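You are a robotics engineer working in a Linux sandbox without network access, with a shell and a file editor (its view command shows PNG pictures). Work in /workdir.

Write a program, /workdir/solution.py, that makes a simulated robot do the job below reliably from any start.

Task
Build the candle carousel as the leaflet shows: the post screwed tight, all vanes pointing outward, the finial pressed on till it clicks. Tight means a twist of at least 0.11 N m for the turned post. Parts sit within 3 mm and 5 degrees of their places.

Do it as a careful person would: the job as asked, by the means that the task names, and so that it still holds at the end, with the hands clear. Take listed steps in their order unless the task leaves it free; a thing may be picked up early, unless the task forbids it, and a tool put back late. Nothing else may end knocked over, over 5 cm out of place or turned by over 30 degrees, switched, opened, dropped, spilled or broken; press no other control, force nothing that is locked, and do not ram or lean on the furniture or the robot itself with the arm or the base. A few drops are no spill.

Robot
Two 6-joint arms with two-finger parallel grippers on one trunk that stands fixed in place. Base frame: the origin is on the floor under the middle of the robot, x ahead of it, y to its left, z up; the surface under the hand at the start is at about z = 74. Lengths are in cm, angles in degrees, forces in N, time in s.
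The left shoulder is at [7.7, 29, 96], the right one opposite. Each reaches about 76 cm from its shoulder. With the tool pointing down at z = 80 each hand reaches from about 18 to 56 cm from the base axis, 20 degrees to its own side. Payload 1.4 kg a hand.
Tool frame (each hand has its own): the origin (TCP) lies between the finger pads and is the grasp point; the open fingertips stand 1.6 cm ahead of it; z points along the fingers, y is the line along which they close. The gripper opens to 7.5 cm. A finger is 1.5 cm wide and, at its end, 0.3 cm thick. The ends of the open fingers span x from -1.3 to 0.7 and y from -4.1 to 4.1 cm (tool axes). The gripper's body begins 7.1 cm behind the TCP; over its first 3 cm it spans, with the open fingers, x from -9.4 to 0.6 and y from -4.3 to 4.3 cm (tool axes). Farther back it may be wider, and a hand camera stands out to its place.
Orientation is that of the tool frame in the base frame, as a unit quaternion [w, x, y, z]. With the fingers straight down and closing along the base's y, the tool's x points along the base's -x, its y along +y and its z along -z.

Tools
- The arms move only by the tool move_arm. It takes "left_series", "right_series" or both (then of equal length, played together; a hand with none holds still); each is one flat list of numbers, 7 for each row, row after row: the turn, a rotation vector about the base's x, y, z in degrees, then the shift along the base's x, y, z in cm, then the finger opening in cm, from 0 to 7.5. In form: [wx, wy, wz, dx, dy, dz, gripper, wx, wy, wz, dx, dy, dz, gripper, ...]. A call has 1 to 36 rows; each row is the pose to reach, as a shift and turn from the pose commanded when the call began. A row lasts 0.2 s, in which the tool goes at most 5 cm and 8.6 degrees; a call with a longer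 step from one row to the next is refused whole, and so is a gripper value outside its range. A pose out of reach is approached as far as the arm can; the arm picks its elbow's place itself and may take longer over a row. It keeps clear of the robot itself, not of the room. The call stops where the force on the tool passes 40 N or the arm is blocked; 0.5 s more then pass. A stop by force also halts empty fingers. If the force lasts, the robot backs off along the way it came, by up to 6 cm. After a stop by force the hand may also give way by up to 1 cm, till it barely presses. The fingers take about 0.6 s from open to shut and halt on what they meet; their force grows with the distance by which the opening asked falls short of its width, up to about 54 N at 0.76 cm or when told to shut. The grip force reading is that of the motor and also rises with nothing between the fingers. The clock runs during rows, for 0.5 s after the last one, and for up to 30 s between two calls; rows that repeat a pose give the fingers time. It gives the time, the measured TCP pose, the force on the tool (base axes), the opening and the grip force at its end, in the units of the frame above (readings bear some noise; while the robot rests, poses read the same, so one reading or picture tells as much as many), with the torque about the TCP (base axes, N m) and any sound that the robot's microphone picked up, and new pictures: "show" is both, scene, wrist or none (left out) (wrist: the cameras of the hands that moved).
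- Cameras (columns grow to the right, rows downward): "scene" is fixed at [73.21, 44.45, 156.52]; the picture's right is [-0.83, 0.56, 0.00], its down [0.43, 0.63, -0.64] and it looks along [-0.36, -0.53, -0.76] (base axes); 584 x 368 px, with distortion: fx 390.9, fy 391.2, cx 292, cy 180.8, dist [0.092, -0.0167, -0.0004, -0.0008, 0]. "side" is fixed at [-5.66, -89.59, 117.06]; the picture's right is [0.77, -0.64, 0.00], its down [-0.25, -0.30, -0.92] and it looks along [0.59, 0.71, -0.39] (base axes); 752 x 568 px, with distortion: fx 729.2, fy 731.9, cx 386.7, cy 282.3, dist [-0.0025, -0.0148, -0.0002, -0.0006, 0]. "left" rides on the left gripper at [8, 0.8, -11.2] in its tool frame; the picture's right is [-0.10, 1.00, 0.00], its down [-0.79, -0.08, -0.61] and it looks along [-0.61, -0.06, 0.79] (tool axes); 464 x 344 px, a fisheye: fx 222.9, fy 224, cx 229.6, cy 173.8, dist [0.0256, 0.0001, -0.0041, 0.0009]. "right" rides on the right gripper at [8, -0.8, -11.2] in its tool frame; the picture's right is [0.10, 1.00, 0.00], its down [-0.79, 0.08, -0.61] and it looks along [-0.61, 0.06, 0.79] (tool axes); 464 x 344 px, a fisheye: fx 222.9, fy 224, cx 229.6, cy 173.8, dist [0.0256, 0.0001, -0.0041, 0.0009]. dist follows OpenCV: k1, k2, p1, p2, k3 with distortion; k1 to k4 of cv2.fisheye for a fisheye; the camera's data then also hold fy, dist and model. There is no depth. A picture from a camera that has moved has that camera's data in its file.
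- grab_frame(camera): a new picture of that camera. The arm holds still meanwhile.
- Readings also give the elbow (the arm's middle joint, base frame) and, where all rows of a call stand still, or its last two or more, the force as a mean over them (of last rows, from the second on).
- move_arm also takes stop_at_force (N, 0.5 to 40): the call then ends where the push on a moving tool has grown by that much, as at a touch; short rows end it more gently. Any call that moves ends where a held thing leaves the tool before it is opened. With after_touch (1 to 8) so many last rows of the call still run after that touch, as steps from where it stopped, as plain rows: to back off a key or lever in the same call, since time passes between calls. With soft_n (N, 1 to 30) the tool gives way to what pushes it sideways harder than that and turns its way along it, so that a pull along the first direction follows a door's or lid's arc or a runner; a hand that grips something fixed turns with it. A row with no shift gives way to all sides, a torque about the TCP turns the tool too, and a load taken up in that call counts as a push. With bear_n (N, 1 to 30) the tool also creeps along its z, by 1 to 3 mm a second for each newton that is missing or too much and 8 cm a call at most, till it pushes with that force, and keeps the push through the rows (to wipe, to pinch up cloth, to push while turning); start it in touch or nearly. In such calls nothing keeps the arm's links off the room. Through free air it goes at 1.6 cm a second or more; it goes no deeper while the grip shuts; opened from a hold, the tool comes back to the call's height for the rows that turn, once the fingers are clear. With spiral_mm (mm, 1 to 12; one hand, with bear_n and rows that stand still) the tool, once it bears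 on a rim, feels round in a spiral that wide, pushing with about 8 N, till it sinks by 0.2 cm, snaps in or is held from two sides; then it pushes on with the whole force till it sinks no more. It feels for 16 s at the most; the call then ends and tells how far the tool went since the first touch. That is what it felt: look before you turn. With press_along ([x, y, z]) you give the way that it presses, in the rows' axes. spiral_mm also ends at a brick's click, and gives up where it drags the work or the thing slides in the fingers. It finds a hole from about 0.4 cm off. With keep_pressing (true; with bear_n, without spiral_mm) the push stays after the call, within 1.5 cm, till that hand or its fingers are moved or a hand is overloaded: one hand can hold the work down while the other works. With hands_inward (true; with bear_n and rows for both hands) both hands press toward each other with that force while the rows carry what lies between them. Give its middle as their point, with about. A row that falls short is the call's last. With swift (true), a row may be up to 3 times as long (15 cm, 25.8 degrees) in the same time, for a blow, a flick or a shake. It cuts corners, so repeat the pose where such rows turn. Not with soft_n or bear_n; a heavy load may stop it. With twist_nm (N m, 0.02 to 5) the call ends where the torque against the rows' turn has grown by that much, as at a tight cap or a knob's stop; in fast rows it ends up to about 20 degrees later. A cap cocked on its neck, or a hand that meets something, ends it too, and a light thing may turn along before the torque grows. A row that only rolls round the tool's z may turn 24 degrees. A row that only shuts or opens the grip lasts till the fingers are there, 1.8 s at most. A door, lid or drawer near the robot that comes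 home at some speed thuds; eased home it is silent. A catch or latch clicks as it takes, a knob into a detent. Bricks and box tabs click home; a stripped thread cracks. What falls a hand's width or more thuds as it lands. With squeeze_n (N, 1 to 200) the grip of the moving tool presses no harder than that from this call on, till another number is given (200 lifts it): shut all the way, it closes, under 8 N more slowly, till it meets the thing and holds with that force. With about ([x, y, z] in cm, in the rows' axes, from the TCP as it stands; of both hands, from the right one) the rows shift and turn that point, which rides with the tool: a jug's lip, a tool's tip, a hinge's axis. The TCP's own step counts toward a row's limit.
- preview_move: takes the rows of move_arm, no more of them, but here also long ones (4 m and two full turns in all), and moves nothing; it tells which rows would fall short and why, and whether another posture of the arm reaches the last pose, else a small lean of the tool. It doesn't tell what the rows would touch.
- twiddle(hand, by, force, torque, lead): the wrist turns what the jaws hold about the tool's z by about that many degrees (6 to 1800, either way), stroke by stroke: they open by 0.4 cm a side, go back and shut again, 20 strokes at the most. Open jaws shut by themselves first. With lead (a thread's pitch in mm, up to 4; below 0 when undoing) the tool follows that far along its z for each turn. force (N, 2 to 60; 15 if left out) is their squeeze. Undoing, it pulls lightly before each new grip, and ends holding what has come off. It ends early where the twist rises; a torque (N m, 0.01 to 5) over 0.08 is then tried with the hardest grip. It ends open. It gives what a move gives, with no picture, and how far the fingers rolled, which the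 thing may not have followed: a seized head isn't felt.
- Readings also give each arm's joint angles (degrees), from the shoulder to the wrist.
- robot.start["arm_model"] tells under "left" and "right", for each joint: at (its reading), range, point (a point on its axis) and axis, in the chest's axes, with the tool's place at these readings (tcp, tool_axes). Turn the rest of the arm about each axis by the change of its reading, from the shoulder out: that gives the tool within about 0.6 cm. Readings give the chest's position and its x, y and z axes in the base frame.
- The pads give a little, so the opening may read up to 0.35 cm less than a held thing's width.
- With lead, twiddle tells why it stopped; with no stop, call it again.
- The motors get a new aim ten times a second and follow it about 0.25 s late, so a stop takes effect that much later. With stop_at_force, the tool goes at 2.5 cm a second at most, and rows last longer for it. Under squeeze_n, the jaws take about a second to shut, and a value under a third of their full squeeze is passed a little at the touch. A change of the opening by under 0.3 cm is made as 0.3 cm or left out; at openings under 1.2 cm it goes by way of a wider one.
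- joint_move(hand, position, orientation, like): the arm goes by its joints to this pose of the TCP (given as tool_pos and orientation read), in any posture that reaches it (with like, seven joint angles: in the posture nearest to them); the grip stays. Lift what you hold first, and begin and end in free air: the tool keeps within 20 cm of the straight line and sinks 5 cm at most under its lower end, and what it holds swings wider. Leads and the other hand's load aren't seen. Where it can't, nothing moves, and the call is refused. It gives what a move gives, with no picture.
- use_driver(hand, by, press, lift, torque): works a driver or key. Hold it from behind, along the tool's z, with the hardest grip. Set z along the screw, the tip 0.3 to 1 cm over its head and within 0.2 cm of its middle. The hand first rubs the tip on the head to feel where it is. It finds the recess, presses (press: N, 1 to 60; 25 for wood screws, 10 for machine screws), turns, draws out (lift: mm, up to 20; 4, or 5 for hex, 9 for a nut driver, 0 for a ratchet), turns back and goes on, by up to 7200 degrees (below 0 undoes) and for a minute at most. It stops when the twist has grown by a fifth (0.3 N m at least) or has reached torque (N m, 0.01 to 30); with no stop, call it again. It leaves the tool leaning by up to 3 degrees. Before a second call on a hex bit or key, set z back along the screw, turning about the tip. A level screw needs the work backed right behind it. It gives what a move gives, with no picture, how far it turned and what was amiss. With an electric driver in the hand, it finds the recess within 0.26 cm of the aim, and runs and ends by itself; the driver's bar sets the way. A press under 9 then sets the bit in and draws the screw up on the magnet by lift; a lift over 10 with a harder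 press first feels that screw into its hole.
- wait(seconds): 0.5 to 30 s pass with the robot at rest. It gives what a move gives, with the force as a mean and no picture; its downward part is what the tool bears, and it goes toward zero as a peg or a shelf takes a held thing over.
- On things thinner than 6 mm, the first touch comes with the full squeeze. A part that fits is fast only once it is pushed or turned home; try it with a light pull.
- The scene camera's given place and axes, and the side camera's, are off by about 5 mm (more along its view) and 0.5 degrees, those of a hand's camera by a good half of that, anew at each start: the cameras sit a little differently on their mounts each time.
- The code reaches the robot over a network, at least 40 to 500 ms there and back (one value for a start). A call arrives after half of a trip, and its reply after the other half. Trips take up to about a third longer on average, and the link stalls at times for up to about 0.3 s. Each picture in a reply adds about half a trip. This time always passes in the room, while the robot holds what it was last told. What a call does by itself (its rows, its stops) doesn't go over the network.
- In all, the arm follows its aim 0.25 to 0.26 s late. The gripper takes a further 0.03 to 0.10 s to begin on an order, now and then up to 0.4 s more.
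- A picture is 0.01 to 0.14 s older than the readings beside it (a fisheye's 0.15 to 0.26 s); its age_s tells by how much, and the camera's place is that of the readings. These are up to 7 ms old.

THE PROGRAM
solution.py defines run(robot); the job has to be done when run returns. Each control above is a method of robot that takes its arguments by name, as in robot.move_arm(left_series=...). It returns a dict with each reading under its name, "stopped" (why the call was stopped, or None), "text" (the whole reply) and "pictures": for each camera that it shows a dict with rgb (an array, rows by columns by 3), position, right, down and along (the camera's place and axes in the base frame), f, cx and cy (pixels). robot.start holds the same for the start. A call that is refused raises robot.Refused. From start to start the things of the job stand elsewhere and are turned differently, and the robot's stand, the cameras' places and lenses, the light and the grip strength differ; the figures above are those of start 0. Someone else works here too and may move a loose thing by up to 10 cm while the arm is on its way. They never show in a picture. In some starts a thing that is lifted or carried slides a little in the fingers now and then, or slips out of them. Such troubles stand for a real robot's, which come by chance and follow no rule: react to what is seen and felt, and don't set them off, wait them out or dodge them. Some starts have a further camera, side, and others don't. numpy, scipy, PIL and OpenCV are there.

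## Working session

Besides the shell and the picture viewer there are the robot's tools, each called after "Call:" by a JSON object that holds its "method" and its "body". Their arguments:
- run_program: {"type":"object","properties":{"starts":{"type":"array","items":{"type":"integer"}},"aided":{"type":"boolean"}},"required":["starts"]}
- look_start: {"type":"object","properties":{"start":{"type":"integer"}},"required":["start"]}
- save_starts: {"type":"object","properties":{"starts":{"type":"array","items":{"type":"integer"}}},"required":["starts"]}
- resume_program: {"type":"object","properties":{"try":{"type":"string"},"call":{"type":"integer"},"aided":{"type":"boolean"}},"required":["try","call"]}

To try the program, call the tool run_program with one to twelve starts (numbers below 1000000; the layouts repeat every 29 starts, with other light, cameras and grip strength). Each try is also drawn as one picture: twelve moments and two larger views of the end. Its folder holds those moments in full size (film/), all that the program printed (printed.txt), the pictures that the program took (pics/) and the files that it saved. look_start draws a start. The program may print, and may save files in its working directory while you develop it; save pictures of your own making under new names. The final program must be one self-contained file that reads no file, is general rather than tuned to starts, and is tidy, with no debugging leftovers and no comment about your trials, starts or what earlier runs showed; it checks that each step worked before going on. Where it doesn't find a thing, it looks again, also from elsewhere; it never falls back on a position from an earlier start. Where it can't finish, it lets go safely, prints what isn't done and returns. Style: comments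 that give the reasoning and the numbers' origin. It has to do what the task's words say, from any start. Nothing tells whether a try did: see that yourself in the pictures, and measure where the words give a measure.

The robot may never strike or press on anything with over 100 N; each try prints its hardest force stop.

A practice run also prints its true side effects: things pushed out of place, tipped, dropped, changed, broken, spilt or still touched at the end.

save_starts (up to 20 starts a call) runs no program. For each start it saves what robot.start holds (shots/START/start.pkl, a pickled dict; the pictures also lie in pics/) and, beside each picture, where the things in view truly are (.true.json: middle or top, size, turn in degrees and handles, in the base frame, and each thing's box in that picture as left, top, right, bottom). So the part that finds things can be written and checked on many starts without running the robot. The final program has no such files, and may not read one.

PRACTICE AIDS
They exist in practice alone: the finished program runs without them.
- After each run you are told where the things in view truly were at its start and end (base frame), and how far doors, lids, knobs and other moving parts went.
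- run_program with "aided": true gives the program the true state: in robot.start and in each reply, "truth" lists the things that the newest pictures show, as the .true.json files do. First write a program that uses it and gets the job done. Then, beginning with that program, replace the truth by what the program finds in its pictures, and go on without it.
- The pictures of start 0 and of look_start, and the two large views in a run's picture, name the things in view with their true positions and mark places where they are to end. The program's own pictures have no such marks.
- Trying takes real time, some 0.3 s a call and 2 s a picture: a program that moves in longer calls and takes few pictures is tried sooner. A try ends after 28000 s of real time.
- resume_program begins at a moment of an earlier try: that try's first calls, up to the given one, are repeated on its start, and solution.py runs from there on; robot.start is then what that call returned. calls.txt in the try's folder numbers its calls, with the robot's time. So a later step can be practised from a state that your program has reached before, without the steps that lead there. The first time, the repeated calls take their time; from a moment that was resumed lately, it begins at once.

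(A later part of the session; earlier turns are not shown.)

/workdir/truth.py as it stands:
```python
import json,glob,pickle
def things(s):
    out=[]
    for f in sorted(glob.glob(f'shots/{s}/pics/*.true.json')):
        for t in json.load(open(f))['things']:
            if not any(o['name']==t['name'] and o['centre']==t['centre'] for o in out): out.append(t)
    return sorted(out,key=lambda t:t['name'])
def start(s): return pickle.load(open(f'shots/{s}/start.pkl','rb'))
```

View /workdir/v/side0.png

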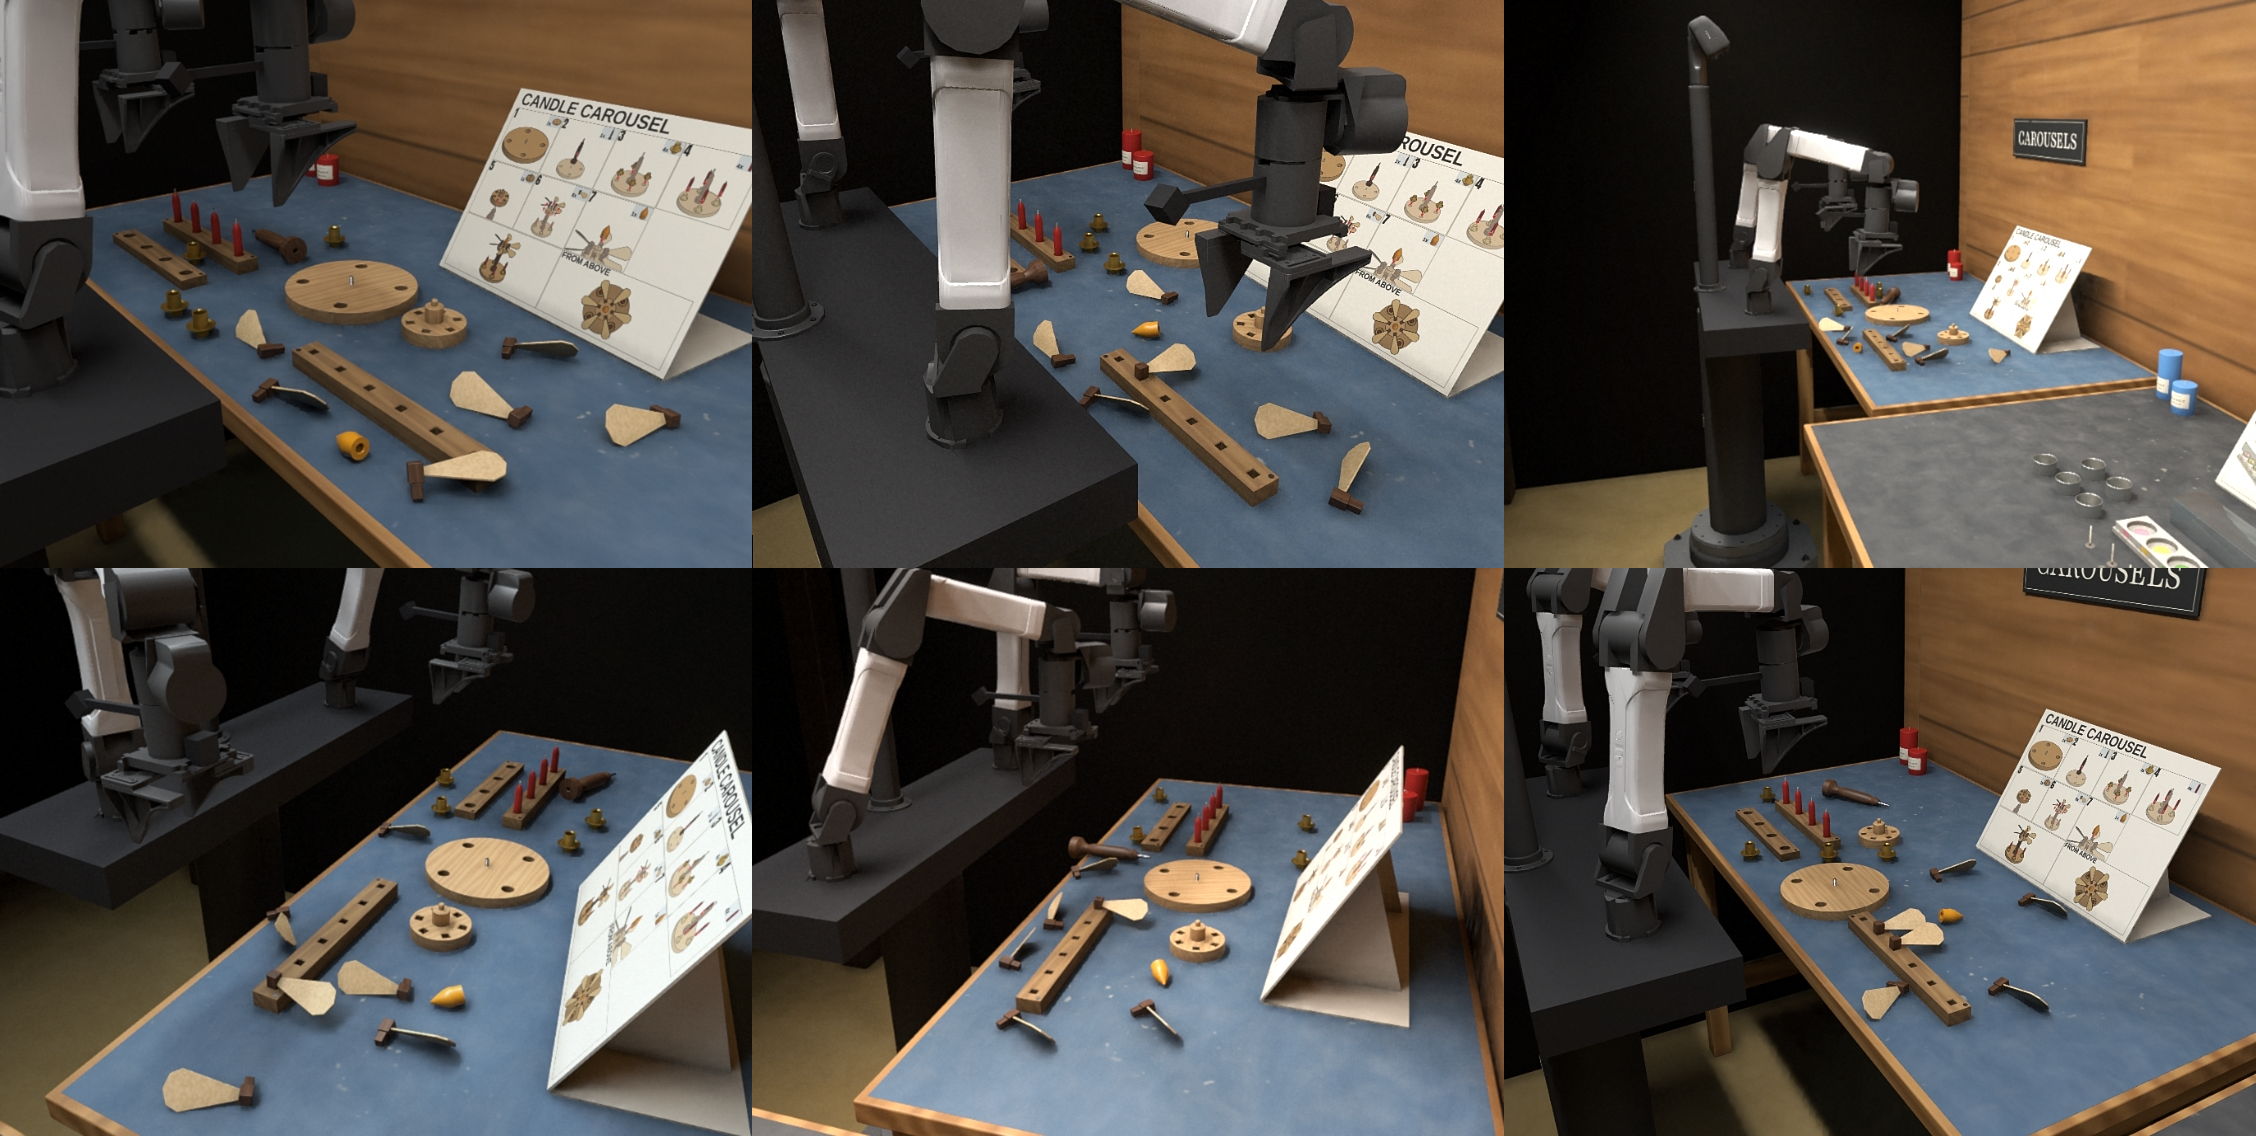

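```bash
cd /workdir; python3 -c "
from truth import *
for s in range(30):
    T=things(s)
    print(s,'V',[(t['centre'],int(t['yaw']),t['tilt']) for t in T if 'wooden vane' in t['name']])
    print('   S',[(t['centre'],t['tilt']) for t in T if 'socket' in t['name']], 'T',[t['centre'][:2] for t in T if 'taper' in t['name']][::3])
print(set((t['name'],tuple(t['size'])) for s in range(40) for t in things(s)))
"
```

```text
0 V [([34.6, -17.0, 75.3], 81, 82), ([33.6, -53.1, 75.8], -33, 29), ([45.7, -45.8, 75.3], 100, 82), ([29.6, -32.0, 75.3], -76, 82), ([58.4, -42.2, 75.3], -62, 82), ([54.3, -58.1, 75.3], 164, 82)]
   S [([62.7, 5.5, 75.6], 0), ([30.1, -2.5, 75.6], 0), ([40.7, 13.4, 75.6], 0), ([30.1, -10.2, 75.6], 0)] T [[45.4, 28.8], [45.4, 7.2]]
1 V [([47.6, -1.0, 75.3], 105, 82), ([35.2, -21.7, 76.4], 0, 2), ([26.3, -23.5, 75.3], -66, 82), ([26.5, -7.0, 75.3], 82, 82), ([40.8, -48.1, 75.3], 26, 82), ([41.8, -37.7, 75.3], 149, 82)]
   S [([47.0, 9.3, 75.6], 0), ([27.6, 21.8, 75.7], 6), ([47.8, 19.3, 75.6], 0), ([54.1, 26.4, 75.6], 0)] T [[40.4, 38.8], [40.4, 17.2]]
2 V [([44.3, -23.2, 75.3], 35, 82), ([29.8, -21.8, 75.3], 58, 82), ([28.8, -10.2, 75.3], 149, 82), ([46.4, -45.6, 75.3], 8, 82), ([44.0, -36.9, 75.3], -153, 82), ([62.4, -47.6, 75.3], -140, 82)]
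   S [([52.7, 31.7, 75.6], 0), ([50.7, 23.1, 75.6], 0), ([28.6, 35.1, 75.6], 0), ([32.8, 4.4, 75.6], 0)] T [[45.4, 33.8], [45.4, 12.2]]
3 V [([35.5, 2.5, 75.3], 4, 82), ([59.7, -41.7, 75.3], 3, 82), ([50.8, -35.1, 75.3], -166, 82), ([33.7, -30.9, 75.3], -51, 82), ([44.6, -57.9, 75.3], -150, 82), ([45.2, -42.5, 76.4], 0, 2)]
   S [([61.5, 11.3, 75.6], 0), ([63.2, 21.9, 75.6], 0), ([37.1, 13.9, 75.6], 0), ([32.3, 26.4, 75.6], 0)] T [[50.4, 38.8], [50.4, 17.2]]
4 V [([45.2, -11.5, 76.4], 0, 2), ([34.5, -12.9, 75.3], 103, 82), ([34.7, 5.8, 75.3], 31, 82), ([43.3, -44.5, 75.3], -30, 82), ([58.5, -38.1, 75.3], -48, 82), ([34.3, -26.0, 75.3], 86, 82)]
   S [([37.6, 23.3, 75.7], 6), ([34.8, 50.2, 75.6], 0), ([70.0, 40.4, 75.6], 0), ([71.1, 19.8, 75.6], 0)] T [[50.4, 43.8], [50.4, 22.2]]
5 V [([34.4, -45.7, 75.3], -155, 82), ([45.2, -31.7, 76.4], 0, 2), ([45.2, -36.9, 76.4], 0, 2), ([65.3, -17.0, 75.3], -12, 82), ([70.7, -35.6, 75.3], -83, 82), ([51.0, -54.7, 75.3], -79, 82)]
   S [([47.8, 0.7, 75.6], 0), ([49.1, 37.3, 75.6], 0), ([57.6, -4.6, 75.6], 0), ([34.9, 8.7, 75.6], 0)] T [[50.4, 28.8], [50.4, 7.2]]
6 V [([35.3, -22.5, 75.3], -166, 82), ([48.8, -27.0, 75.3], 130, 82), ([34.1, -41.8, 75.3], -119, 82), ([35.7, -5.7, 75.3], 58, 82), ([38.9, -58.4, 75.3], 115, 82), ([50.0, -45.7, 75.3], 64, 82)]
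   S [([36.5, 33.2, 75.6], 0), ([33.7, 21.1, 75.6], 0), ([35.9, 13.6, 75.6], 0), ([34.7, 5.4, 75.6], 0)] T [[50.4, 28.8], [50.4, 7.2]]
7 V [([32.9, 6.2, 75.3], 72, 82), ([46.6, -31.7, 75.3], -82, 82), ([29.2, -39.0, 75.3], -91, 82), ([32.3, -18.1, 75.3], -118, 82), ([47.0, -65.0, 75.3], -56, 82), ([47.7, -55.9, 75.3], -170, 82)]
   S [([45.8, 41.4, 75.6], 0), ([29.6, 16.9, 75.6], 0), ([53.6, 28.7, 75.6], 0), ([41.4, 2.6, 75.6], 0)] T [[45.4, 28.8], [45.4, 7.2]]
8 V [([41.5, 0.9, 75.3], -22, 82), ([61.2, -14.0, 75.3], 160, 82), ([45.2, -21.9, 76.4], 0, 2), ([35.3, -27.4, 75.3], -66, 82), ([55.3, -32.8, 75.3], -126, 82), ([35.1, -15.5, 75.3], -134, 82)]
   S [([40.4, 14.7, 75.6], 0), ([37.6, 37.5, 75.7], 6), ([35.2, 45.3, 75.6], 0), ([68.3, 41.1, 75.6], 0)] T [[50.4, 43.8], [50.4, 22.2]]
9 V [([29.9, -10.2, 75.3], 70, 82), ([29.0, 0.7, 75.3], 142, 82), ([51.7, -11.2, 75.3], 171, 82), ([30.7, -22.5, 75.3], -97, 82), ([40.7, -48.9, 75.3], 159, 82), ([40.2, -37.5, 76.4], 0, 2)]
   S [([57.4, 43.0, 75.6], 0), ([29.6, 34.9, 75.6], 0), ([65.2, 34.3, 75.6], 0), ([51.4, 18.9, 75.6], 0)] T [[45.4, 43.8], [45.4, 22.2]]
10 V [([40.8, -49.8, 75.3], -86, 82), ([37.6, -24.3, 75.3], 73, 82), ([57.4, -26.7, 75.3], -84, 82), ([50.2, -37.1, 76.4], 0, 2), ([62.7, -28.7, 75.3], 101, 82), ([50.8, -58.1, 75.3], -151, 82)]
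   S [([65.5, 31.9, 75.6], 0), ([41.9, 42.8, 75.6], 0), ([66.2, 20.8, 75.6], 0), ([49.9, 13.7, 75.8], 14)] T [[55.4, 33.8], [55.4, 12.2]]
11 V [([58.7, -40.2, 75.3], -43, 82), ([45.6, -50.0, 74.8], 73, 41), ([37.6, -25.4, 75.3], -121, 82), ([34.4, -54.1, 75.3], -168, 82), ([52.3, -64.6, 75.3], -176, 82), ([70.6, -54.3, 75.3], -100, 82)]
   S [([60.9, 19.4, 75.6], 0), ([59.8, 7.9, 75.6], 0), ([38.4, -4.0, 75.6], 0), ([37.7, 2.7, 75.6], 0)] T [[50.4, 28.8], [50.4, 7.2]]
12 V [([43.9, -14.0, 75.3], 12, 82), ([41.0, -41.0, 75.3], -119, 82), ([43.0, -27.4, 75.0], -98, 15), ([49.3, -40.1, 75.2], 88, 12), ([66.7, -43.6, 75.3], -17, 82), ([47.7, -52.7, 75.3], 129, 82)]
   S [([63.9, 30.8, 75.6], 0), ([63.0, 18.2, 75.6], 0), ([38.6, 18.9, 75.6], 0), ([49.8, 33.7, 75.8], 16)] T [[55.4, 33.8], [55.4, 12.2]]
13 V [([56.0, -48.8, 75.3], -137, 82), ([30.2, -18.5, 75.3], -109, 82), ([40.2, -26.9, 76.4], 0, 2), ([36.5, -46.8, 75.3], -180, 82), ([42.5, -17.9, 75.3], 94, 82), ([58.4, -33.3, 75.3], -56, 82)]
   S [([30.1, 34.4, 75.6], 0), ([57.9, 42.3, 75.6], 0), ([27.8, 8.6, 75.6], 0), ([29.0, 18.9, 75.6], 0)] T [[45.4, 38.8], [45.4, 17.2]]
14 V [([38.6, -8.9, 75.3], -109, 82), ([63.9, -50.0, 75.3], -91, 82), ([37.9, -28.7, 75.3], 101, 82), ([41.1, -53.0, 75.3], -170, 82), ([53.4, -48.0, 75.3], -27, 82), ([58.9, -36.8, 75.3], 138, 82)]
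   S [([40.9, 50.0, 75.6], 0), ([64.3, 37.8, 75.6], 0), ([76.7, 23.8, 75.6], 0), ([40.4, 16.5, 75.6], 0)] T [[55.4, 38.8], [55.4, 17.2]]
15 V [([38.9, -22.8, 75.3], -162, 82), ([53.4, -27.7, 75.3], -155, 82), ([40.1, -2.3, 75.3], -164, 82), ([44.6, -47.4, 75.8], 117, 28), ([33.6, -43.7, 75.3], 64, 82), ([52.6, -63.4, 75.3], -70, 82)]
   S [([34.5, 11.1, 75.6], 0), ([37.3, 17.7, 75.6], 0), ([35.2, 31.1, 75.6], 0), ([57.4, -14.5, 75.6], 0)] T [[50.4, 28.8], [50.4, 7.2]]
16 V [([61.5, -31.0, 75.3], -8, 82), ([34.9, -3.9, 75.3], 88, 82), ([34.4, -17.1, 75.3], 52, 82), ([51.0, -43.9, 75.3], -163, 82), ([63.5, -42.5, 75.3], -70, 82), ([49.5, -54.6, 75.3], 43, 82)]
   S [([64.5, 13.7, 75.6], 0), ([33.2, 29.4, 75.6], 0), ([65.5, 39.7, 75.6], 0), ([34.8, 9.8, 75.6], 0)] T [[50.4, 33.8], [50.4, 12.2]]
17 V [([33.6, -47.8, 75.3], -90, 14), ([46.1, -37.5, 75.3], 79, 82), ([29.9, -23.1, 75.3], -111, 82), ([56.7, -38.6, 75.3], 176, 82), ([32.2, -66.8, 75.3], -157, 82), ([56.0, -70.3, 75.3], 179, 82)]
   S [([55.8, 0.0, 75.6], 0), ([42.2, 32.8, 75.6], 0), ([57.3, 12.5, 75.6], 0), ([29.4, 17.6, 75.6], 0)] T [[45.4, 23.8], [45.4, 2.2]]
18 V [([49.8, -57.6, 75.3], -68, 82), ([47.5, -69.4, 75.3], -58, 82), ([37.3, -44.7, 75.8], -38, 29), ([57.4, -53.3, 75.3], 120, 82), ([61.2, -40.3, 75.3], -146, 82), ([48.0, -44.8, 75.3], 51, 82)]
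   S [([32.6, 32.7, 75.6], 0), ([42.6, 32.1, 75.6], 0), ([38.3, -5.8, 75.6], 0), ([62.7, 7.6, 75.6], 0)] T [[50.4, 23.8], [50.4, 2.2]]
19 V [([40.3, -17.5, 75.3], -22, 82), ([26.1, -15.5, 75.3], 157, 82), ([26.2, -2.4, 75.3], 20, 82), ([27.1, -25.9, 75.3], -103, 82), ([53.2, -22.5, 75.3], -13, 82), ([34.3, -54.0, 75.3], 145, 82)]
   S [([38.6, 44.8, 75.6], 0), ([51.4, 23.5, 75.6], 0), ([25.2, 25.5, 75.6], 0), ([26.7, 9.0, 75.6], 0)] T [[40.4, 33.8], [40.4, 12.2]]
20 V [([63.0, -42.4, 75.3], -113, 82), ([45.2, -26.7, 76.4], 0, 2), ([48.9, -31.6, 75.3], 9, 82), ([46.7, -47.3, 75.3], -119, 82), ([34.3, -27.5, 75.3], 105, 82), ([34.5, -48.2, 75.3], -178, 82)]
   S [([66.3, 27.7, 75.6], 0), ([69.4, 7.0, 75.6], 0), ([32.4, -2.5, 75.6], 0), ([58.4, 25.0, 75.6], 0)] T [[50.4, 33.8], [50.4, 12.2]]
21 V [([54.9, -55.5, 75.3], -5, 82), ([31.2, -11.4, 75.3], 167, 82), ([40.3, -53.7, 75.3], 93, 82), ([45.1, -70.3, 75.3], -156, 82), ([28.5, -26.1, 75.3], 42, 82), ([53.0, -42.3, 75.3], -52, 82)]
   S [([42.2, 35.4, 75.6], 0), ([30.7, 0.2, 75.6], 0), ([62.9, -3.6, 75.6], 0), ([31.3, -18.6, 75.6], 0)] T [[45.4, 28.8], [45.4, 7.2]]
22 V [([30.3, -52.7, 75.3], -103, 82), ([30.5, -30.4, 75.3], -46, 82), ([29.8, -9.9, 75.3], 32, 82), ([59.5, -55.5, 75.3], 5, 82), ([41.7, -55.5, 75.3], -92, 82), ([59.2, -48.4, 75.3], -4, 82)]
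   S [([62.1, 16.2, 75.6], 0), ([57.7, 4.9, 75.6], 0), ([64.3, -8.7, 75.6], 0), ([30.1, 10.5, 75.6], 0)] T [[45.4, 23.8], [45.4, 2.2]]
23 V [([40.2, -11.5, 76.4], 0, 2), ([29.7, -42.4, 75.3], 78, 82), ([29.8, -25.5, 75.3], -126, 82), ([31.5, 5.3, 75.3], 68, 82), ([31.8, -8.7, 75.3], -84, 82), ([40.2, -41.8, 75.3], -126, 82)]
   S [([56.9, 38.9, 75.6], 0), ([32.3, 23.5, 75.6], 0), ([32.1, 13.8, 75.6], 0), ([50.5, 29.4, 75.6], 0)] T [[45.4, 43.8], [45.4, 22.2]]
24 V [([35.6, -33.9, 75.3], -127, 82), ([36.5, -13.6, 75.3], 66, 82), ([53.6, -31.3, 75.3], -139, 82), ([36.5, -48.9, 75.3], -88, 82), ([65.0, -50.1, 75.3], -42, 82), ([51.5, -46.4, 75.3], 102, 82)]
   S [([34.1, 11.8, 75.6], 0), ([33.9, 18.8, 75.6], 0), ([61.8, 34.0, 75.6], 0), ([57.6, 27.6, 75.6], 0)] T [[50.4, 28.8], [50.4, 7.2]]
25 V [([35.2, -21.5, 76.4], 0, 2), ([35.2, -26.7, 76.4], 0, 2), ([26.0, -26.1, 75.3], -120, 82), ([52.5, -50.8, 75.3], -137, 82), ([25.1, -37.8, 75.3], -119, 82), ([45.5, -28.0, 75.3], -105, 82)]
   S [([48.5, 40.1, 75.6], 0), ([57.2, 24.6, 75.6], 0), ([63.8, 16.1, 75.6], 0), ([48.7, 15.3, 75.6], 0)] T [[40.4, 33.8], [40.4, 12.2]]
26 V [([63.0, -29.0, 75.3], 57, 82), ([34.4, 2.4, 75.3], 86, 82), ([45.5, -47.9, 74.8], -30, 45), ([35.0, -11.1, 75.3], 155, 82), ([61.3, -18.2, 75.3], 79, 82), ([53.8, -40.7, 75.3], 164, 82)]
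   S [([58.6, 46.1, 75.6], 0), ([57.7, 24.4, 75.6], 0), ([34.2, 37.6, 75.6], 0), ([65.5, 36.9, 75.6], 0)] T [[50.4, 38.8], [50.4, 17.2]]
27 V [([52.8, -24.2, 75.3], -125, 82), ([61.7, -27.3, 75.3], -92, 82), ([34.8, -41.3, 75.3], -148, 82), ([60.0, -44.3, 75.3], -94, 82), ([32.8, -28.4, 75.3], 84, 82), ([45.2, -42.5, 76.4], 0, 2)]
   S [([46.5, 52.5, 75.6], 0), ([34.0, 18.7, 75.6], 0), ([35.9, 39.1, 75.6], 0), ([67.3, 26.8, 75.6], 0)] T [[50.4, 38.8], [50.4, 17.2]]
28 V [([34.6, 10.3, 75.3], 73, 82), ([31.1, -35.9, 75.3], 82, 82), ([50.2, -41.5, 75.3], -119, 82), ([31.0, -24.8, 75.3], -108, 82), ([35.0, -2.3, 75.3], 84, 82), ([28.8, -6.7, 75.3], 82, 82)]
   S [([29.2, 16.0, 75.6], 0), ([50.9, 55.7, 75.6], 0), ([35.4, 49.4, 75.6], 0), ([68.3, 19.1, 75.6], 0)] T [[45.4, 43.8], [45.4, 22.2]]
29 V [([34.6, -17.0, 75.3], 81, 82), ([33.6, -53.1, 75.8], -33, 29), ([45.7, -45.8, 75.3], 100, 82), ([29.6, -32.0, 75.3], -76, 82), ([58.4, -42.2, 75.3], -62, 82), ([54.3, -58.1, 75.3], 164, 82)]
   S [([62.7, 5.5, 75.6], 0), ([30.1, -2.5, 75.6], 0), ([40.7, 13.4, 75.6], 0), ([30.1, -10.2, 75.6], 0)] T [[45.4, 28.8], [45.4, 7.2]]
{('vane hub', (8.5, 8.5, 4.8)), ('wooden vane', (9.0, 3.7, 3.4)), ('small red taper', (1.4, 1.4, 6.8)), ('brass candle socket', (3.8, 3.8, 3.3)), ('round carousel base', (19.1, 19.1, 3.1))}
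```

Call:
{"method": "look_start", "body": {"start": 12}}

```text
time: 0.0
left_tool_pos: [23.91, 48.89, 98.0]
left_orientation: [-0.008, -0.005, 1.0, 0.004]
left_ft_force: [0.1, 0.7, -0.5]
left_moment: [0.01, 0.02, -0.04]
left_finger_gap: 7.51
left_grasp_force: 0.0
left_joint angles: [-39.9, 4.7, 0.0, 99.9, 75.8, 90.9, -39.3]
left_elbow: [9.22, 32.69, 122.31]
right_tool_pos: [28.6, -43.66, 102.28]
right_orientation: [-0.002, 0.007, 1.0, -0.009]
right_ft_force: [0.1, 0.2, -0.1]
right_moment: [-0.05, -0.04, 0.03]
right_finger_gap: 7.51
right_grasp_force: 0.1
right_joint angles: [-26.4, 7.2, 0.0, 87.2, 85.4, 91.0, -25.7]
right_elbow: [10.71, -32.4, 122.22]
chest position: [-0.0, -0.01, 95.99]
chest axes: [[1.0, -0.0004, 0.0], [0.0004, 1.0, 0.0], [0.0, 0.0, 1.0]]
pictures: runs/003_start12/pics/000_scene.png, runs/003_start12/pics/000_right.png, runs/003_start12/pics/000_left.png, runs/003_start12/pics/000_side.png
```

View /workdir/runs/003_start12/pics/000_right.png

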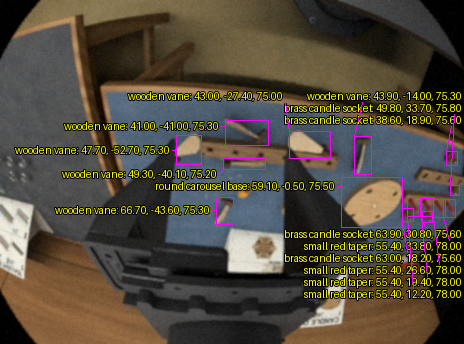

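```bash
cd /workdir; python3 -c "
import cv2,numpy as np
ims=[cv2.imread(f'shots/{i}/pics/000_{c}.png') for i in (0,1,5,12,11,26) for c in ('right','left')]
g=[cv2.resize(i,None,fx=1.3,fy=1.3,interpolation=cv2.INTER_CUBIC) for i in ims]
cv2.imwrite(f'v/w.png',np.vstack([np.hstack(g[j:j+4]) for j in (0,4,8)]))
"
```

```text
(no output)
```

View /workdir/v/w.png

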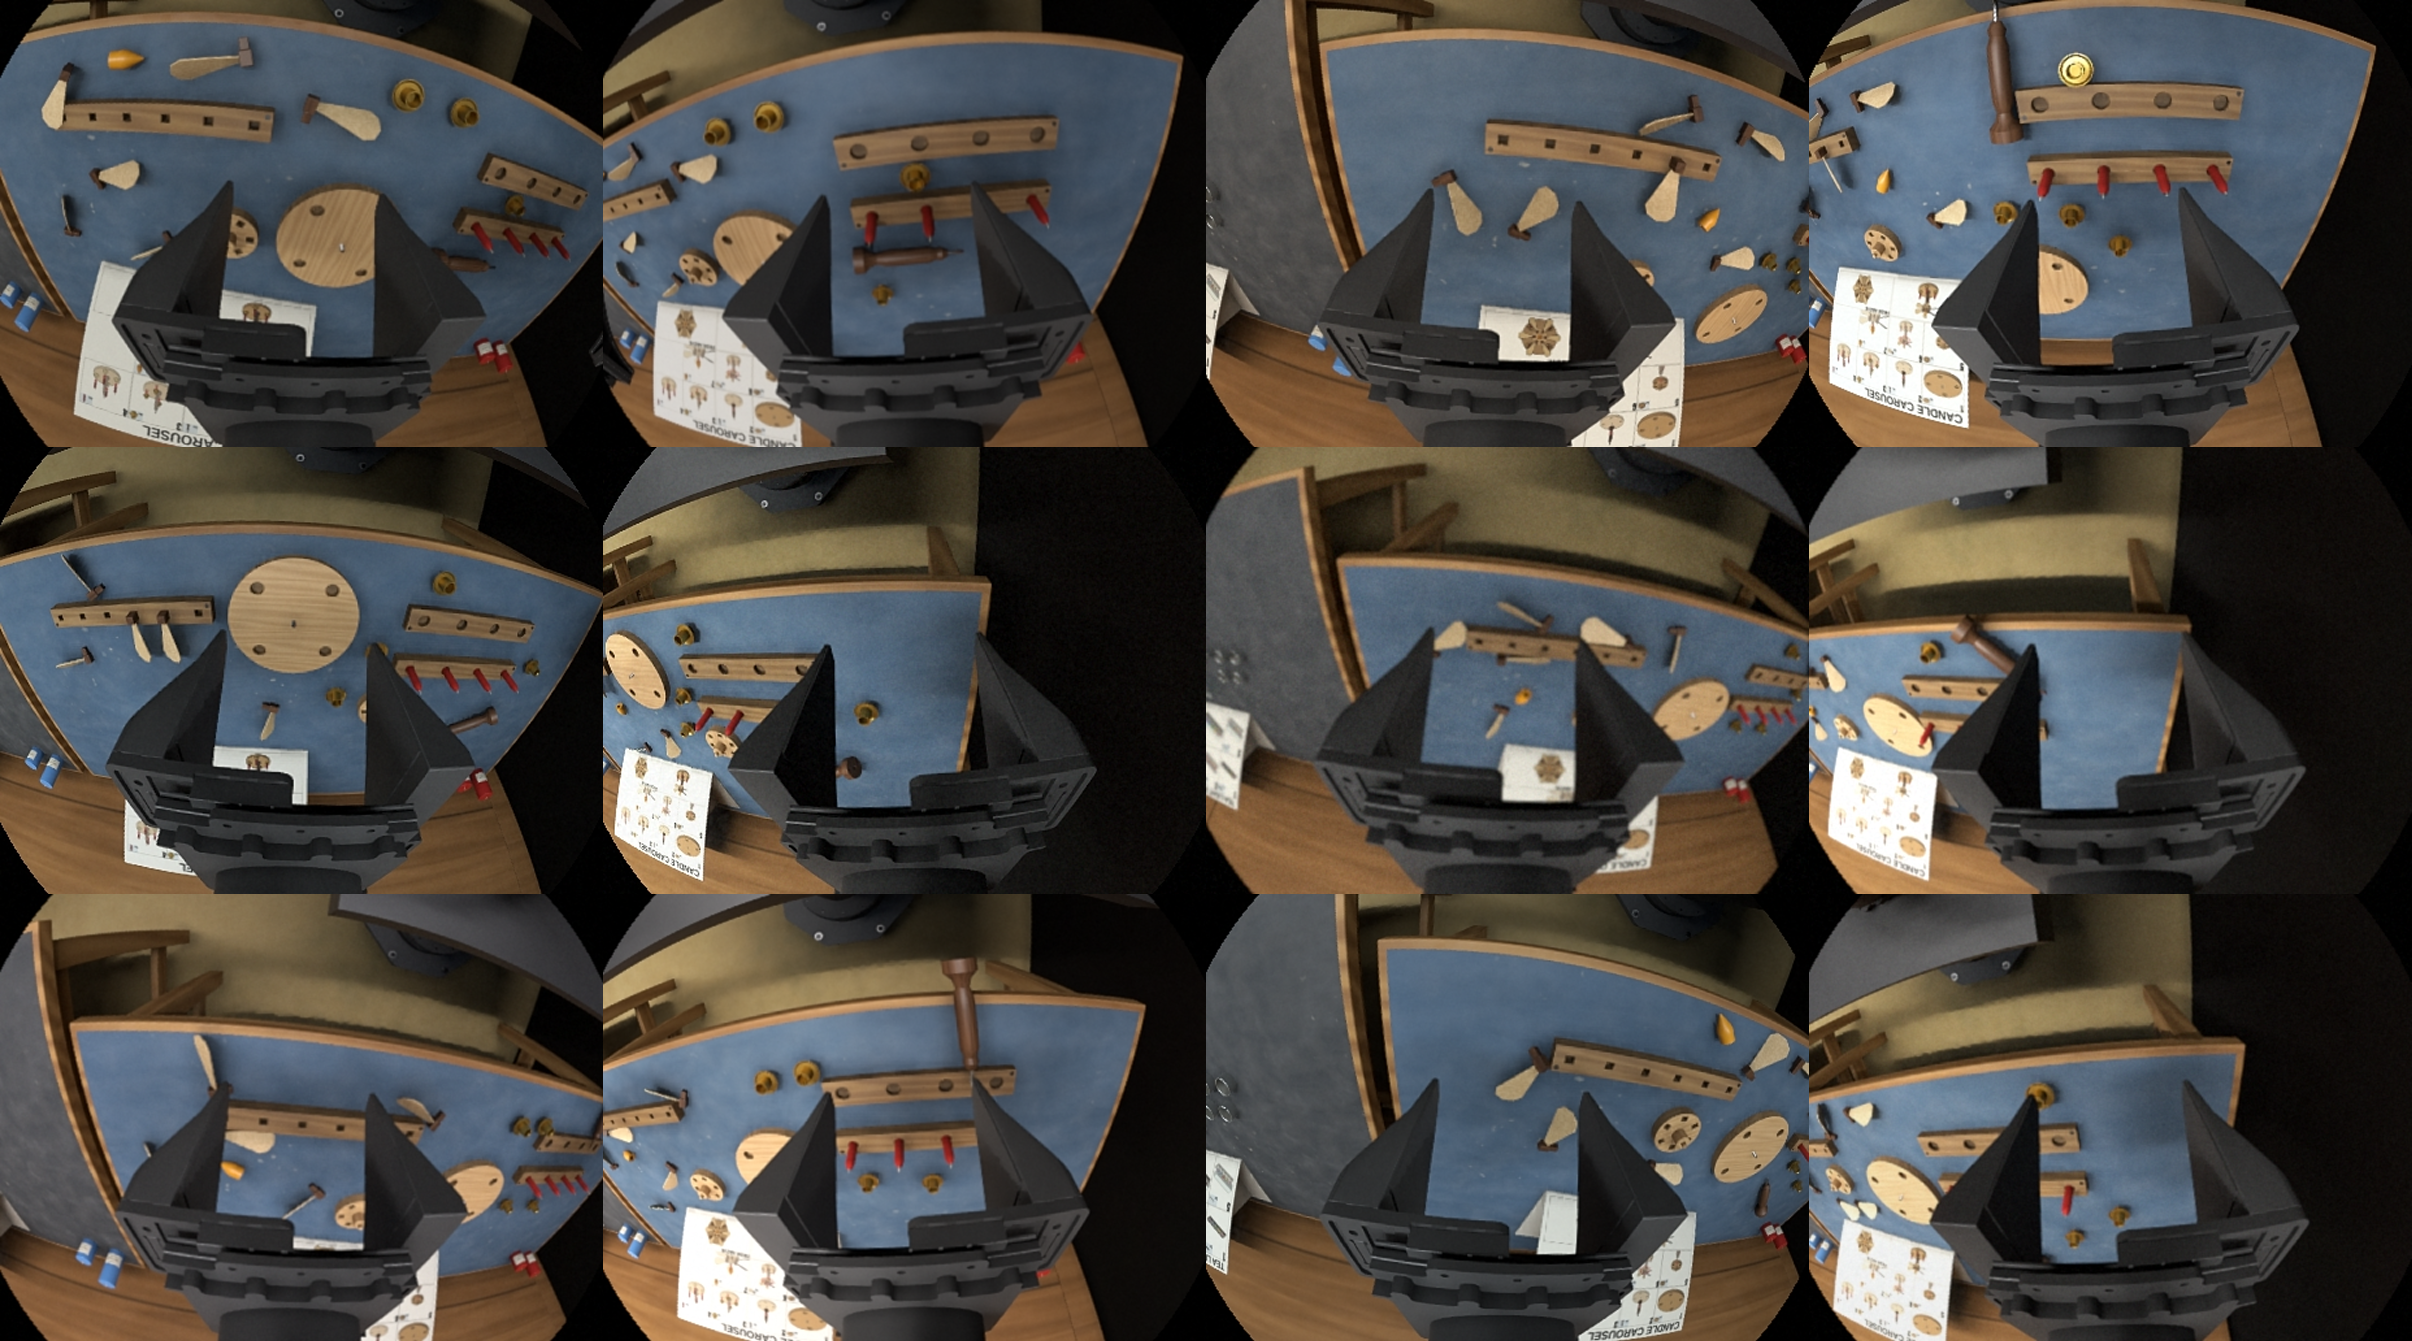

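```bash
cd /workdir; cat > k0.py <<'E'
from truth import *
import numpy as np
from scipy.spatial.transform import Rotation as Rot
np.set_printoptions(precision=3,suppress=True,linewidth=150)
for s in (0,1,2):
  d=start(s)
  for h in ('left','right'):
    m=d['arm_model'][h]
    P=np.array(m['point']);A=np.array(m['axis']);at=np.array(m['at']);tcp=np.array(m['tcp']);ax=np.array(m['tool_axes'])
    tgt=np.array([0,0,0,90,0,90,0.])
    for j in range(6,-1,-1):
        if j==2: continue
        R=Rot.from_rotvec(A[j]/np.linalg.norm(A[j])*np.radians(tgt[j]-at[j])).as_matrix()
        P[j+1:]=(P[j+1:]-P[j])@R.T+P[j]; A[j+1:]=A[j+1:]@R.T; tcp=R@(tcp-P[j])+P[j]; ax=ax@R.T
    print(s,h,P.tolist() and P[[0,1,3,4,5,6]].round(2).tolist(),A[[0,1,3,4,5,6]].round(3).tolist(),tcp,ax.round(3).tolist())
E
python3 k0.py
```

```text
0 left [[6.0, 30.0, -4.09], [8.0, 30.0, 0.0], [8.0, 30.0, 26.4], [32.5, 30.0, 32.4], [39.91, 30.0, 36.35], [43.43, 30.0, 32.4]] [[0.0, 0.0, -1.0], [-0.0, 1.0, 0.0], [-0.0, 1.0, -0.0], [-0.0, 1.0, -0.0], [0.0, 0.0, 1.0], [-1.0, -0.0, 0.0]] [56.532 30.01  28.   ] [[-0.0, 0.0, -1.0], [-0.0, 1.0, 0.0], [1.0, 0.0, -0.0]]
0 right [[6.0, -30.0, -4.09], [8.0, -30.0, -0.0], [8.0, -30.0, 26.4], [32.5, -30.0, 32.4], [39.9, -30.0, 36.35], [43.43, -30.0, 32.4]] [[0.0, 0.0, 1.0], [0.0, 1.0, 0.0], [0.0, 1.0, -0.0], [0.0, 1.0, -0.0], [-0.0, 0.0, -1.0], [1.0, -0.0, -0.0]] [ 56.53  -30.008  27.998] [[-0.0, -0.0, -1.0], [0.0, 1.0, -0.0], [1.0, -0.0, -0.0]]
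1 left [[6.0, 30.0, -4.09], [8.0, 30.0, 0.0], [8.0, 30.0, 26.4], [32.5, 30.0, 32.4], [39.91, 30.0, 36.35], [43.43, 30.0, 32.4]] [[0.0, 0.0, -1.0], [0.0, 1.0, 0.0], [0.0, 1.0, 0.0], [0.0, 1.0, -0.0], [0.0, -0.0, 1.0], [-1.0, 0.0, 0.0]] [56.532 30.002 28.001] [[-0.0, -0.0, -1.0], [0.0, 1.0, 0.0], [1.0, -0.0, -0.0]]
1 right [[6.0, -30.0, -4.09], [8.0, -29.99, 0.0], [8.0, -30.0, 26.4], [32.5, -30.0, 32.4], [39.9, -30.0, 36.35], [43.42, -30.0, 32.4]] [[0.0, 0.0, 1.0], [-0.0, 1.0, 0.0], [-0.0, 1.0, -0.0], [-0.0, 1.0, -0.0], [0.0, 0.0, -1.0], [1.0, 0.0, 0.0]] [ 56.526 -29.993  28.003] [[0.0, -0.0, -1.0], [-0.0, 1.0, -0.0], [1.0, 0.0, 0.0]]
2 left [[6.0, 30.0, -4.09], [8.0, 30.0, -0.0], [8.0, 29.99, 26.4], [32.5, 30.0, 32.4], [39.9, 30.0, 36.35], [43.43, 30.0, 32.4]] [[0.0, 0.0, -1.0], [-0.0, 1.0, 0.0], [-0.0, 1.0, -0.0], [-0.0, 1.0, -0.0], [0.0, 0.0, 1.0], [-1.0, -0.0, 0.0]] [56.536 30.01  27.999] [[-0.0, -0.0, -1.0], [-0.0, 1.0, -0.0], [1.0, 0.0, -0.0]]
2 right [[6.0, -30.0, -4.09], [8.0, -30.0, 0.0], [8.0, -30.0, 26.4], [32.5, -30.0, 32.4], [39.91, -30.0, 36.35], [43.44, -30.0, 32.4]] [[0.0, 0.0, 1.0], [0.0, 1.0, 0.0], [0.0, 1.0, 0.0], [0.0, 1.0, 0.0], [-0.0, -0.0, -1.0], [1.0, -0.0, 0.0]] [ 56.532 -30.     27.996] [[0.0, -0.0, -1.0], [0.0, 1.0, 0.0], [1.0, -0.0, 0.0]]
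```

```bash
cd /workdir; cat > kin.py <<'E'
import numpy as np, math
from scipy.spatial.transform import Rotation as Rot
def rx(a):
    c,s=math.cos(a),math.sin(a); return np.array([[1,0,0],[0,c,-s],[0,s,c]])
def ry(a):
    c,s=math.cos(a),math.sin(a); return np.array([[c,0,s],[0,1,0],[-s,0,c]])
def rz(a):
    c,s=math.cos(a),math.sin(a); return np.array([[c,-s,0],[s,c,0],[0,0,1]])
def pose(R=None,p=None):
    T=np.eye(4)
    if R is not None: T[:3,:3]=R
    if p is not None: T[:3,3]=p
    return T
def inv(T): return pose(T[:3,:3].T,-T[:3,:3].T@T[:3,3])
def unit(v): v=np.asarray(v,float); return v/np.linalg.norm(v)
SIDE={'left':1,'right':-1}
TOOL0=np.array([[0,0,1],[0,1,0],[-1,0,0.]])
L1=26.4; L2=math.hypot(24.5,6); A2=math.atan2(6,24.5)
LIM=np.array([[-148,173],[-88,118],[2,175],[-88,88],[2,178],[-118,118.]])
def fk(h,q):
    s=SIDE[h]; a=np.radians(q)
    R1=rz(-s*a[0]); p=np.array([6,30*s,96.])+R1@[2,0,0]
    R=R1@ry(a[1]); p=p+R@[0,0,L1]
    R=R@ry(a[2]-np.pi/2); p=p+R@[24.5,0,6]
    R=R@ry(a[3]); p=p+R@[7.4,0,0]
    R=R@rz(s*(a[4]-np.pi/2))@rx(-s*a[5])
    return pose(R@TOOL0,p+R@[16.63,0,-4.4])
def ik(h,T):
    s=SIDE[h]; R=T[:3,:3]
    W=T[:3,3]-16.63*R[:,2]-4.4*R[:,0]-[6,30*s,96.]
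    a1=math.atan2(W[1],W[0]); M=rz(-a1)@R@TOOL0.T
    a5=math.asin(max(-1,min(1,M[1,0]))); ph=math.atan2(-M[2,0],M[0,0]); a6=math.atan2(-M[1,2],M[1,1])
    u=math.hypot(W[0],W[1])-2-7.4*math.cos(ph); v=W[2]+7.4*math.sin(ph)
    d=math.hypot(u,v)
    if d>L1+L2-1e-6 or d<3: return None
    e1=math.atan2(v,u)+math.acos((L1*L1+d*d-L2*L2)/(2*L1*d))
    e2=math.atan2(v-L1*math.sin(e1),u-L1*math.cos(e1))
    a2=np.pi/2-e1; a3=A2-e2-a2; a4=(ph-a2-a3+np.pi)%(2*np.pi)-np.pi
    return np.degrees([-s*a1,a2,a3+np.pi/2,a4,s*a5+np.pi/2,-s*a6])
def ok(h,T,m=3):
    q=ik(h,T)
    return q is not None and np.all(q>LIM[:,0]+m) and np.all(q<LIM[:,1]-m)
def reading(r,h):
    w,x,y,z=r[h+'_orientation']
    return pose(Rot.from_quat([x,y,z,w]).as_matrix(),r[h+'_tool_pos'])
def campose(p): return pose(np.array([p['right'],p['down'],p['along']]).T,p['position'])
DOWN=np.diag([-1.,1,-1])
E
python3 -c "
from kin import *
from truth import *
np.set_printoptions(precision=3,suppress=True,linewidth=150)
for s in (0,12):
  d=start(s)
  for h in ('left','right'):
    q=np.delete(d['arm_model'][h]['at'],2); T=reading(d,h); print(fk(h,q)[:3,3]-T[:3,3], ik(h,T)-q); print(inv(T)@campose(d['pictures'][h]))
q=np.array([10,20,80,30,50,40.])
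for h in SIDE: print(ik(h,fk(h,q)))
for z in (75,80,85,90,95,100,105,110):
  for tilt in (0,15,30,45,60,90):
    rs=[r for r in np.arange(5,80,.5) if ok('right',pose(ry(-np.radians(tilt))@DOWN,[6+r,-30,z]))]
    print(z,tilt,(rs[0],rs[-1]) if rs else None,end=' | ')
  print()
"
```

```text
[-0.004  0.003  0.011] [ 0.009  0.05  -0.034  0.02   0.005 -0.038]
[[ -0.097  -0.786  -0.61    8.039]
 [  0.995  -0.078  -0.059   0.796]
 [ -0.001  -0.613   0.79  -11.17 ]
 [  0.      0.      0.      1.   ]]
[ 0.013  0.027 -0.008] [-0.057 -0.109  0.105 -0.065 -0.027 -0.03 ]
[[  0.097  -0.787  -0.609   7.956]
 [  0.995   0.076   0.06   -0.765]
 [ -0.001  -0.612   0.791 -11.129]
 [  0.      0.      0.      1.   ]]
[-0.04   0.005 -0.016] [ 0.09   0.078 -0.111  0.06   0.047  0.047]
[[ -0.099  -0.786  -0.611   8.063]
 [  0.995  -0.077  -0.062   0.729]
 [  0.001  -0.614   0.789 -11.137]
 [  0.      0.      0.      1.   ]]
[-0.004 -0.01   0.004] [ 0.053 -0.035  0.05  -0.051  0.067  0.083]
[[  0.096  -0.786  -0.61    8.056]
 [  0.995   0.076   0.059  -0.784]
 [ -0.     -0.613   0.79  -11.147]
 [  0.      0.      0.      1.   ]]
[10. 20. 80. 30. 50. 40.]
[10. 20. 80. 30. 50. 40.]
75 0 (np.float64(7.0), np.float64(49.0)) | 75 15 (np.float64(13.5), np.float64(55.0)) | 75 30 (np.float64(20.0), np.float64(61.5)) | 75 45 (np.float64(26.0), np.float64(67.0)) | 75 60 (np.float64(33.5), np.float64(71.5)) | 75 90 (np.float64(60.0), np.float64(74.5)) | 
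80 0 (np.float64(5.0), np.float64(48.5)) | 80 15 (np.float64(9.5), np.float64(54.5)) | 80 30 (np.float64(17.5), np.float64(61.0)) | 80 45 (np.float64(25.0), np.float64(67.0)) | 80 60 (np.float64(30.5), np.float64(72.0)) | 80 90 (np.float64(58.0), np.float64(76.0)) | 
85 0 (np.float64(5.0), np.float64(47.0)) | 85 15 (np.float64(5.0), np.float64(53.5)) | 85 30 (np.float64(7.5), np.float64(60.0)) | 85 45 (np.float64(20.0), np.float64(66.5)) | 85 60 (np.float64(29.5), np.float64(72.0)) | 85 90 (np.float64(54.5), np.float64(77.0)) | 
90 0 (np.float64(5.0), np.float64(44.5)) | 90 15 (np.float64(5.0), np.float64(52.0)) | 90 30 (np.float64(5.0), np.float64(58.5)) | 90 45 (np.float64(12.0), np.float64(65.5)) | 90 60 (np.float64(18.5), np.float64(71.0)) | 90 90 (np.float64(48.5), np.float64(77.5)) | 
95 0 (np.float64(5.0), np.float64(40.5)) | 95 15 (np.float64(5.0), np.float64(49.5)) | 95 30 (np.float64(5.0), np.float64(56.5)) | 95 45 (np.float64(9.0), np.float64(63.5)) | 95 60 (np.float64(16.5), np.float64(70.0)) | 95 90 (np.float64(35.5), np.float64(77.5)) | 
100 0 (np.float64(12.0), np.float64(33.0)) | 100 15 (np.float64(8.0), np.float64(46.0)) | 100 30 (np.float64(6.0), np.float64(54.0)) | 100 45 (np.float64(9.0), np.float64(61.5)) | 100 60 (np.float64(12.5), np.float64(68.0)) | 100 90 (np.float64(31.5), np.float64(76.5)) | 
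105 0 None | 105 15 (np.float64(14.5), np.float64(39.5)) | 105 30 (np.float64(9.5), np.float64(50.5)) | 105 45 (np.float64(9.0), np.float64(58.5)) | 105 60 (np.float64(12.5), np.float64(65.5)) | 105 90 (np.float64(22.5), np.float64(75.5)) | 
110 0 None | 110 15 None | 110 30 (np.float64(14.5), np.float64(45.5)) | 110 45 (np.float64(9.0), np.float64(54.5)) | 110 60 (np.float64(12.5), np.float64(62.5)) | 110 90 (np.float64(19.5), np.float64(74.0)) | 
```

```bash
cd /workdir; cat > mot.py <<'E'
from kin import *
import pickle,time
def look_at(h,cam_pos,target,camT,roll=0):
    "tool pose with camera at cam_pos looking at target; picks the roll that's reachable"
    z=unit(np.array(target,float)-cam_pos); best=None
    for a in range(0,360,10):
        ref=np.array([math.cos(math.radians(a)),math.sin(math.radians(a)),0.001])
        x=unit(np.cross(ref,z)); y=np.cross(z,x)
        T=pose(np.array([x,y,z]).T,cam_pos)@inv(camT)
        q=ik(h,T)
        if q is None: continue
        m=min((q-LIM[:,0]).min(),(LIM[:,1]-q).min())
        if m<4: continue
        sc=abs(q[5])+abs(q[4]-90)
        if best is None or sc<best[0]: best=(sc,T)
    return None if best is None else best[1]
class M:
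    def __init__(s,robot):
        s.r=robot; s.last=robot.start; s.log=[]; s.gap={'left':7.5,'right':7.5}
        s.camT={h:inv(reading(s.last,h))@campose(s.last['pictures'][h]) for h in SIDE} if 'left' in s.last.get('pictures',{}) and 'right' in s.last['pictures'] else None
    def rec(s,r,tag=''):
        s.last={**s.last,**r}; s.log.append((tag,r)); return r
    def T(s,h): return reading(s.last,h)
    def rows(s,h,Ts,gap=None,ref=None,**kw):
        if gap is not None: s.gap[h]=gap
        T0=s.T(h) if ref is None else ref; out=[]
        for T in Ts:
            out+=list(np.degrees(Rot.from_matrix(T[:3,:3]@T0[:3,:3].T).as_rotvec()))+list(T[:3,3]-T0[:3,3])+[s.gap[h]]
        return s.rec(s.r.move_arm(**{h+'_series':[float(x) for x in out]},**kw))
    def line(s,T0,T1,step=4,deg=8):
        w=Rot.from_matrix(T1[:3,:3]@T0[:3,:3].T).as_rotvec(); d=T1[:3,3]-T0[:3,3]
        n=max(1,int(np.ceil(max(np.linalg.norm(d)/step,np.degrees(np.linalg.norm(w))/deg))))
        return [pose(Rot.from_rotvec(w*k/n).as_matrix()@T0[:3,:3],T0[:3,3]+d*k/n) for k in range(1,n+1)]
    def go(s,h,T1,gap=None,step=4,**kw):
        Ts=s.line(s.T(h),T1,step); ref=s.T(h)
        while len(Ts)>35:
            s.rows(h,Ts[:35],gap,ref=ref); ref=Ts[34]; Ts=Ts[35:]
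        return s.rows(h,Ts+[Ts[-1]],gap,ref=ref,**kw)
    def goj(s,h,T1,gap=None,**kw):
        q0=ik(h,s.T(h)); q1=ik(h,T1); n=1
        while True:
            Ts=[fk(h,q0+(q1-q0)*k/n) for k in range(n+1)]
            if all(len(s.line(a,b,4.5,8))==1 for a,b in zip(Ts,Ts[1:])): break
            n+=1
        ref=Ts[0]; Ts=Ts[1:]
        while len(Ts)>18:
            s.rows(h,Ts[:18],gap,ref=ref); ref=Ts[17]; Ts=Ts[18:]
        return s.rows(h,Ts+[Ts[-1]],gap,ref=ref,**kw)
    def err(s,h,T1):
        T=s.T(h); return np.r_[T[:3,3]-T1[:3,3],np.degrees(Rot.from_matrix(T[:3,:3]@T1[:3,:3].T).as_rotvec())].round(2)
    def shot(s,c,tag=''):
        r=s.r.grab_frame(camera=c); s.log.append((tag,{**s.last,**r})); return r
    def save(s,name='log.pkl'):
        pickle.dump(s.log,open(name,'wb'))
E
cat > solution.py <<'E'
import sys,os,time
sys.path.insert(0,'/workdir')
from mot import *
def run(robot):
    print(os.getcwd(),os.listdir('.'),[a for a in dir(robot) if a[0]!='_'])
    m=M(robot); t0=time.time()
    def view(h,c,t,tag):
        T=look_at(h,np.array(c,float),t,m.camT[h])
        if T is None: print('no',tag); return
        t1=time.time()
        r=m.goj(h,T); e1=m.err(h,T); t2=time.time()
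        r=m.go(h,T); e2=m.err(h,T); t3=time.time()
        g=m.shot(h,tag); t4=time.time()
        print(tag,r['time'],r['stopped'],e1,e2,r[h+'_ft_force'],round(t2-t1,2),round(t3-t2,2),round(t4-t3,2))
        return g
    g=view('right',[36,-45,97],[45.7,-45.8,75],'vane')
    print({k:v for k,v in g.items() if k!='pictures'})
    print({k:v for k,v in m.log[-2][1].items() if k!='pictures'})
    view('right',[34,-36,96],[45.7,-45.8,75],'vane')
    view('right',[30,-46,92],[45.7,-45.8,75],'vane')
    view('right',[42,-29,97],[53.3,-29.1,76],'hub')
    view('right',[40,-15,97],[52.4,-12.8,76],'base')
    view('left',[42,17,101],[54,14,76],'post')
    view('left',[24,2,95],[30,-2.5,76],'socket')
    m.save(); print(time.time()-t0)
E
```

```text
(no output)
```

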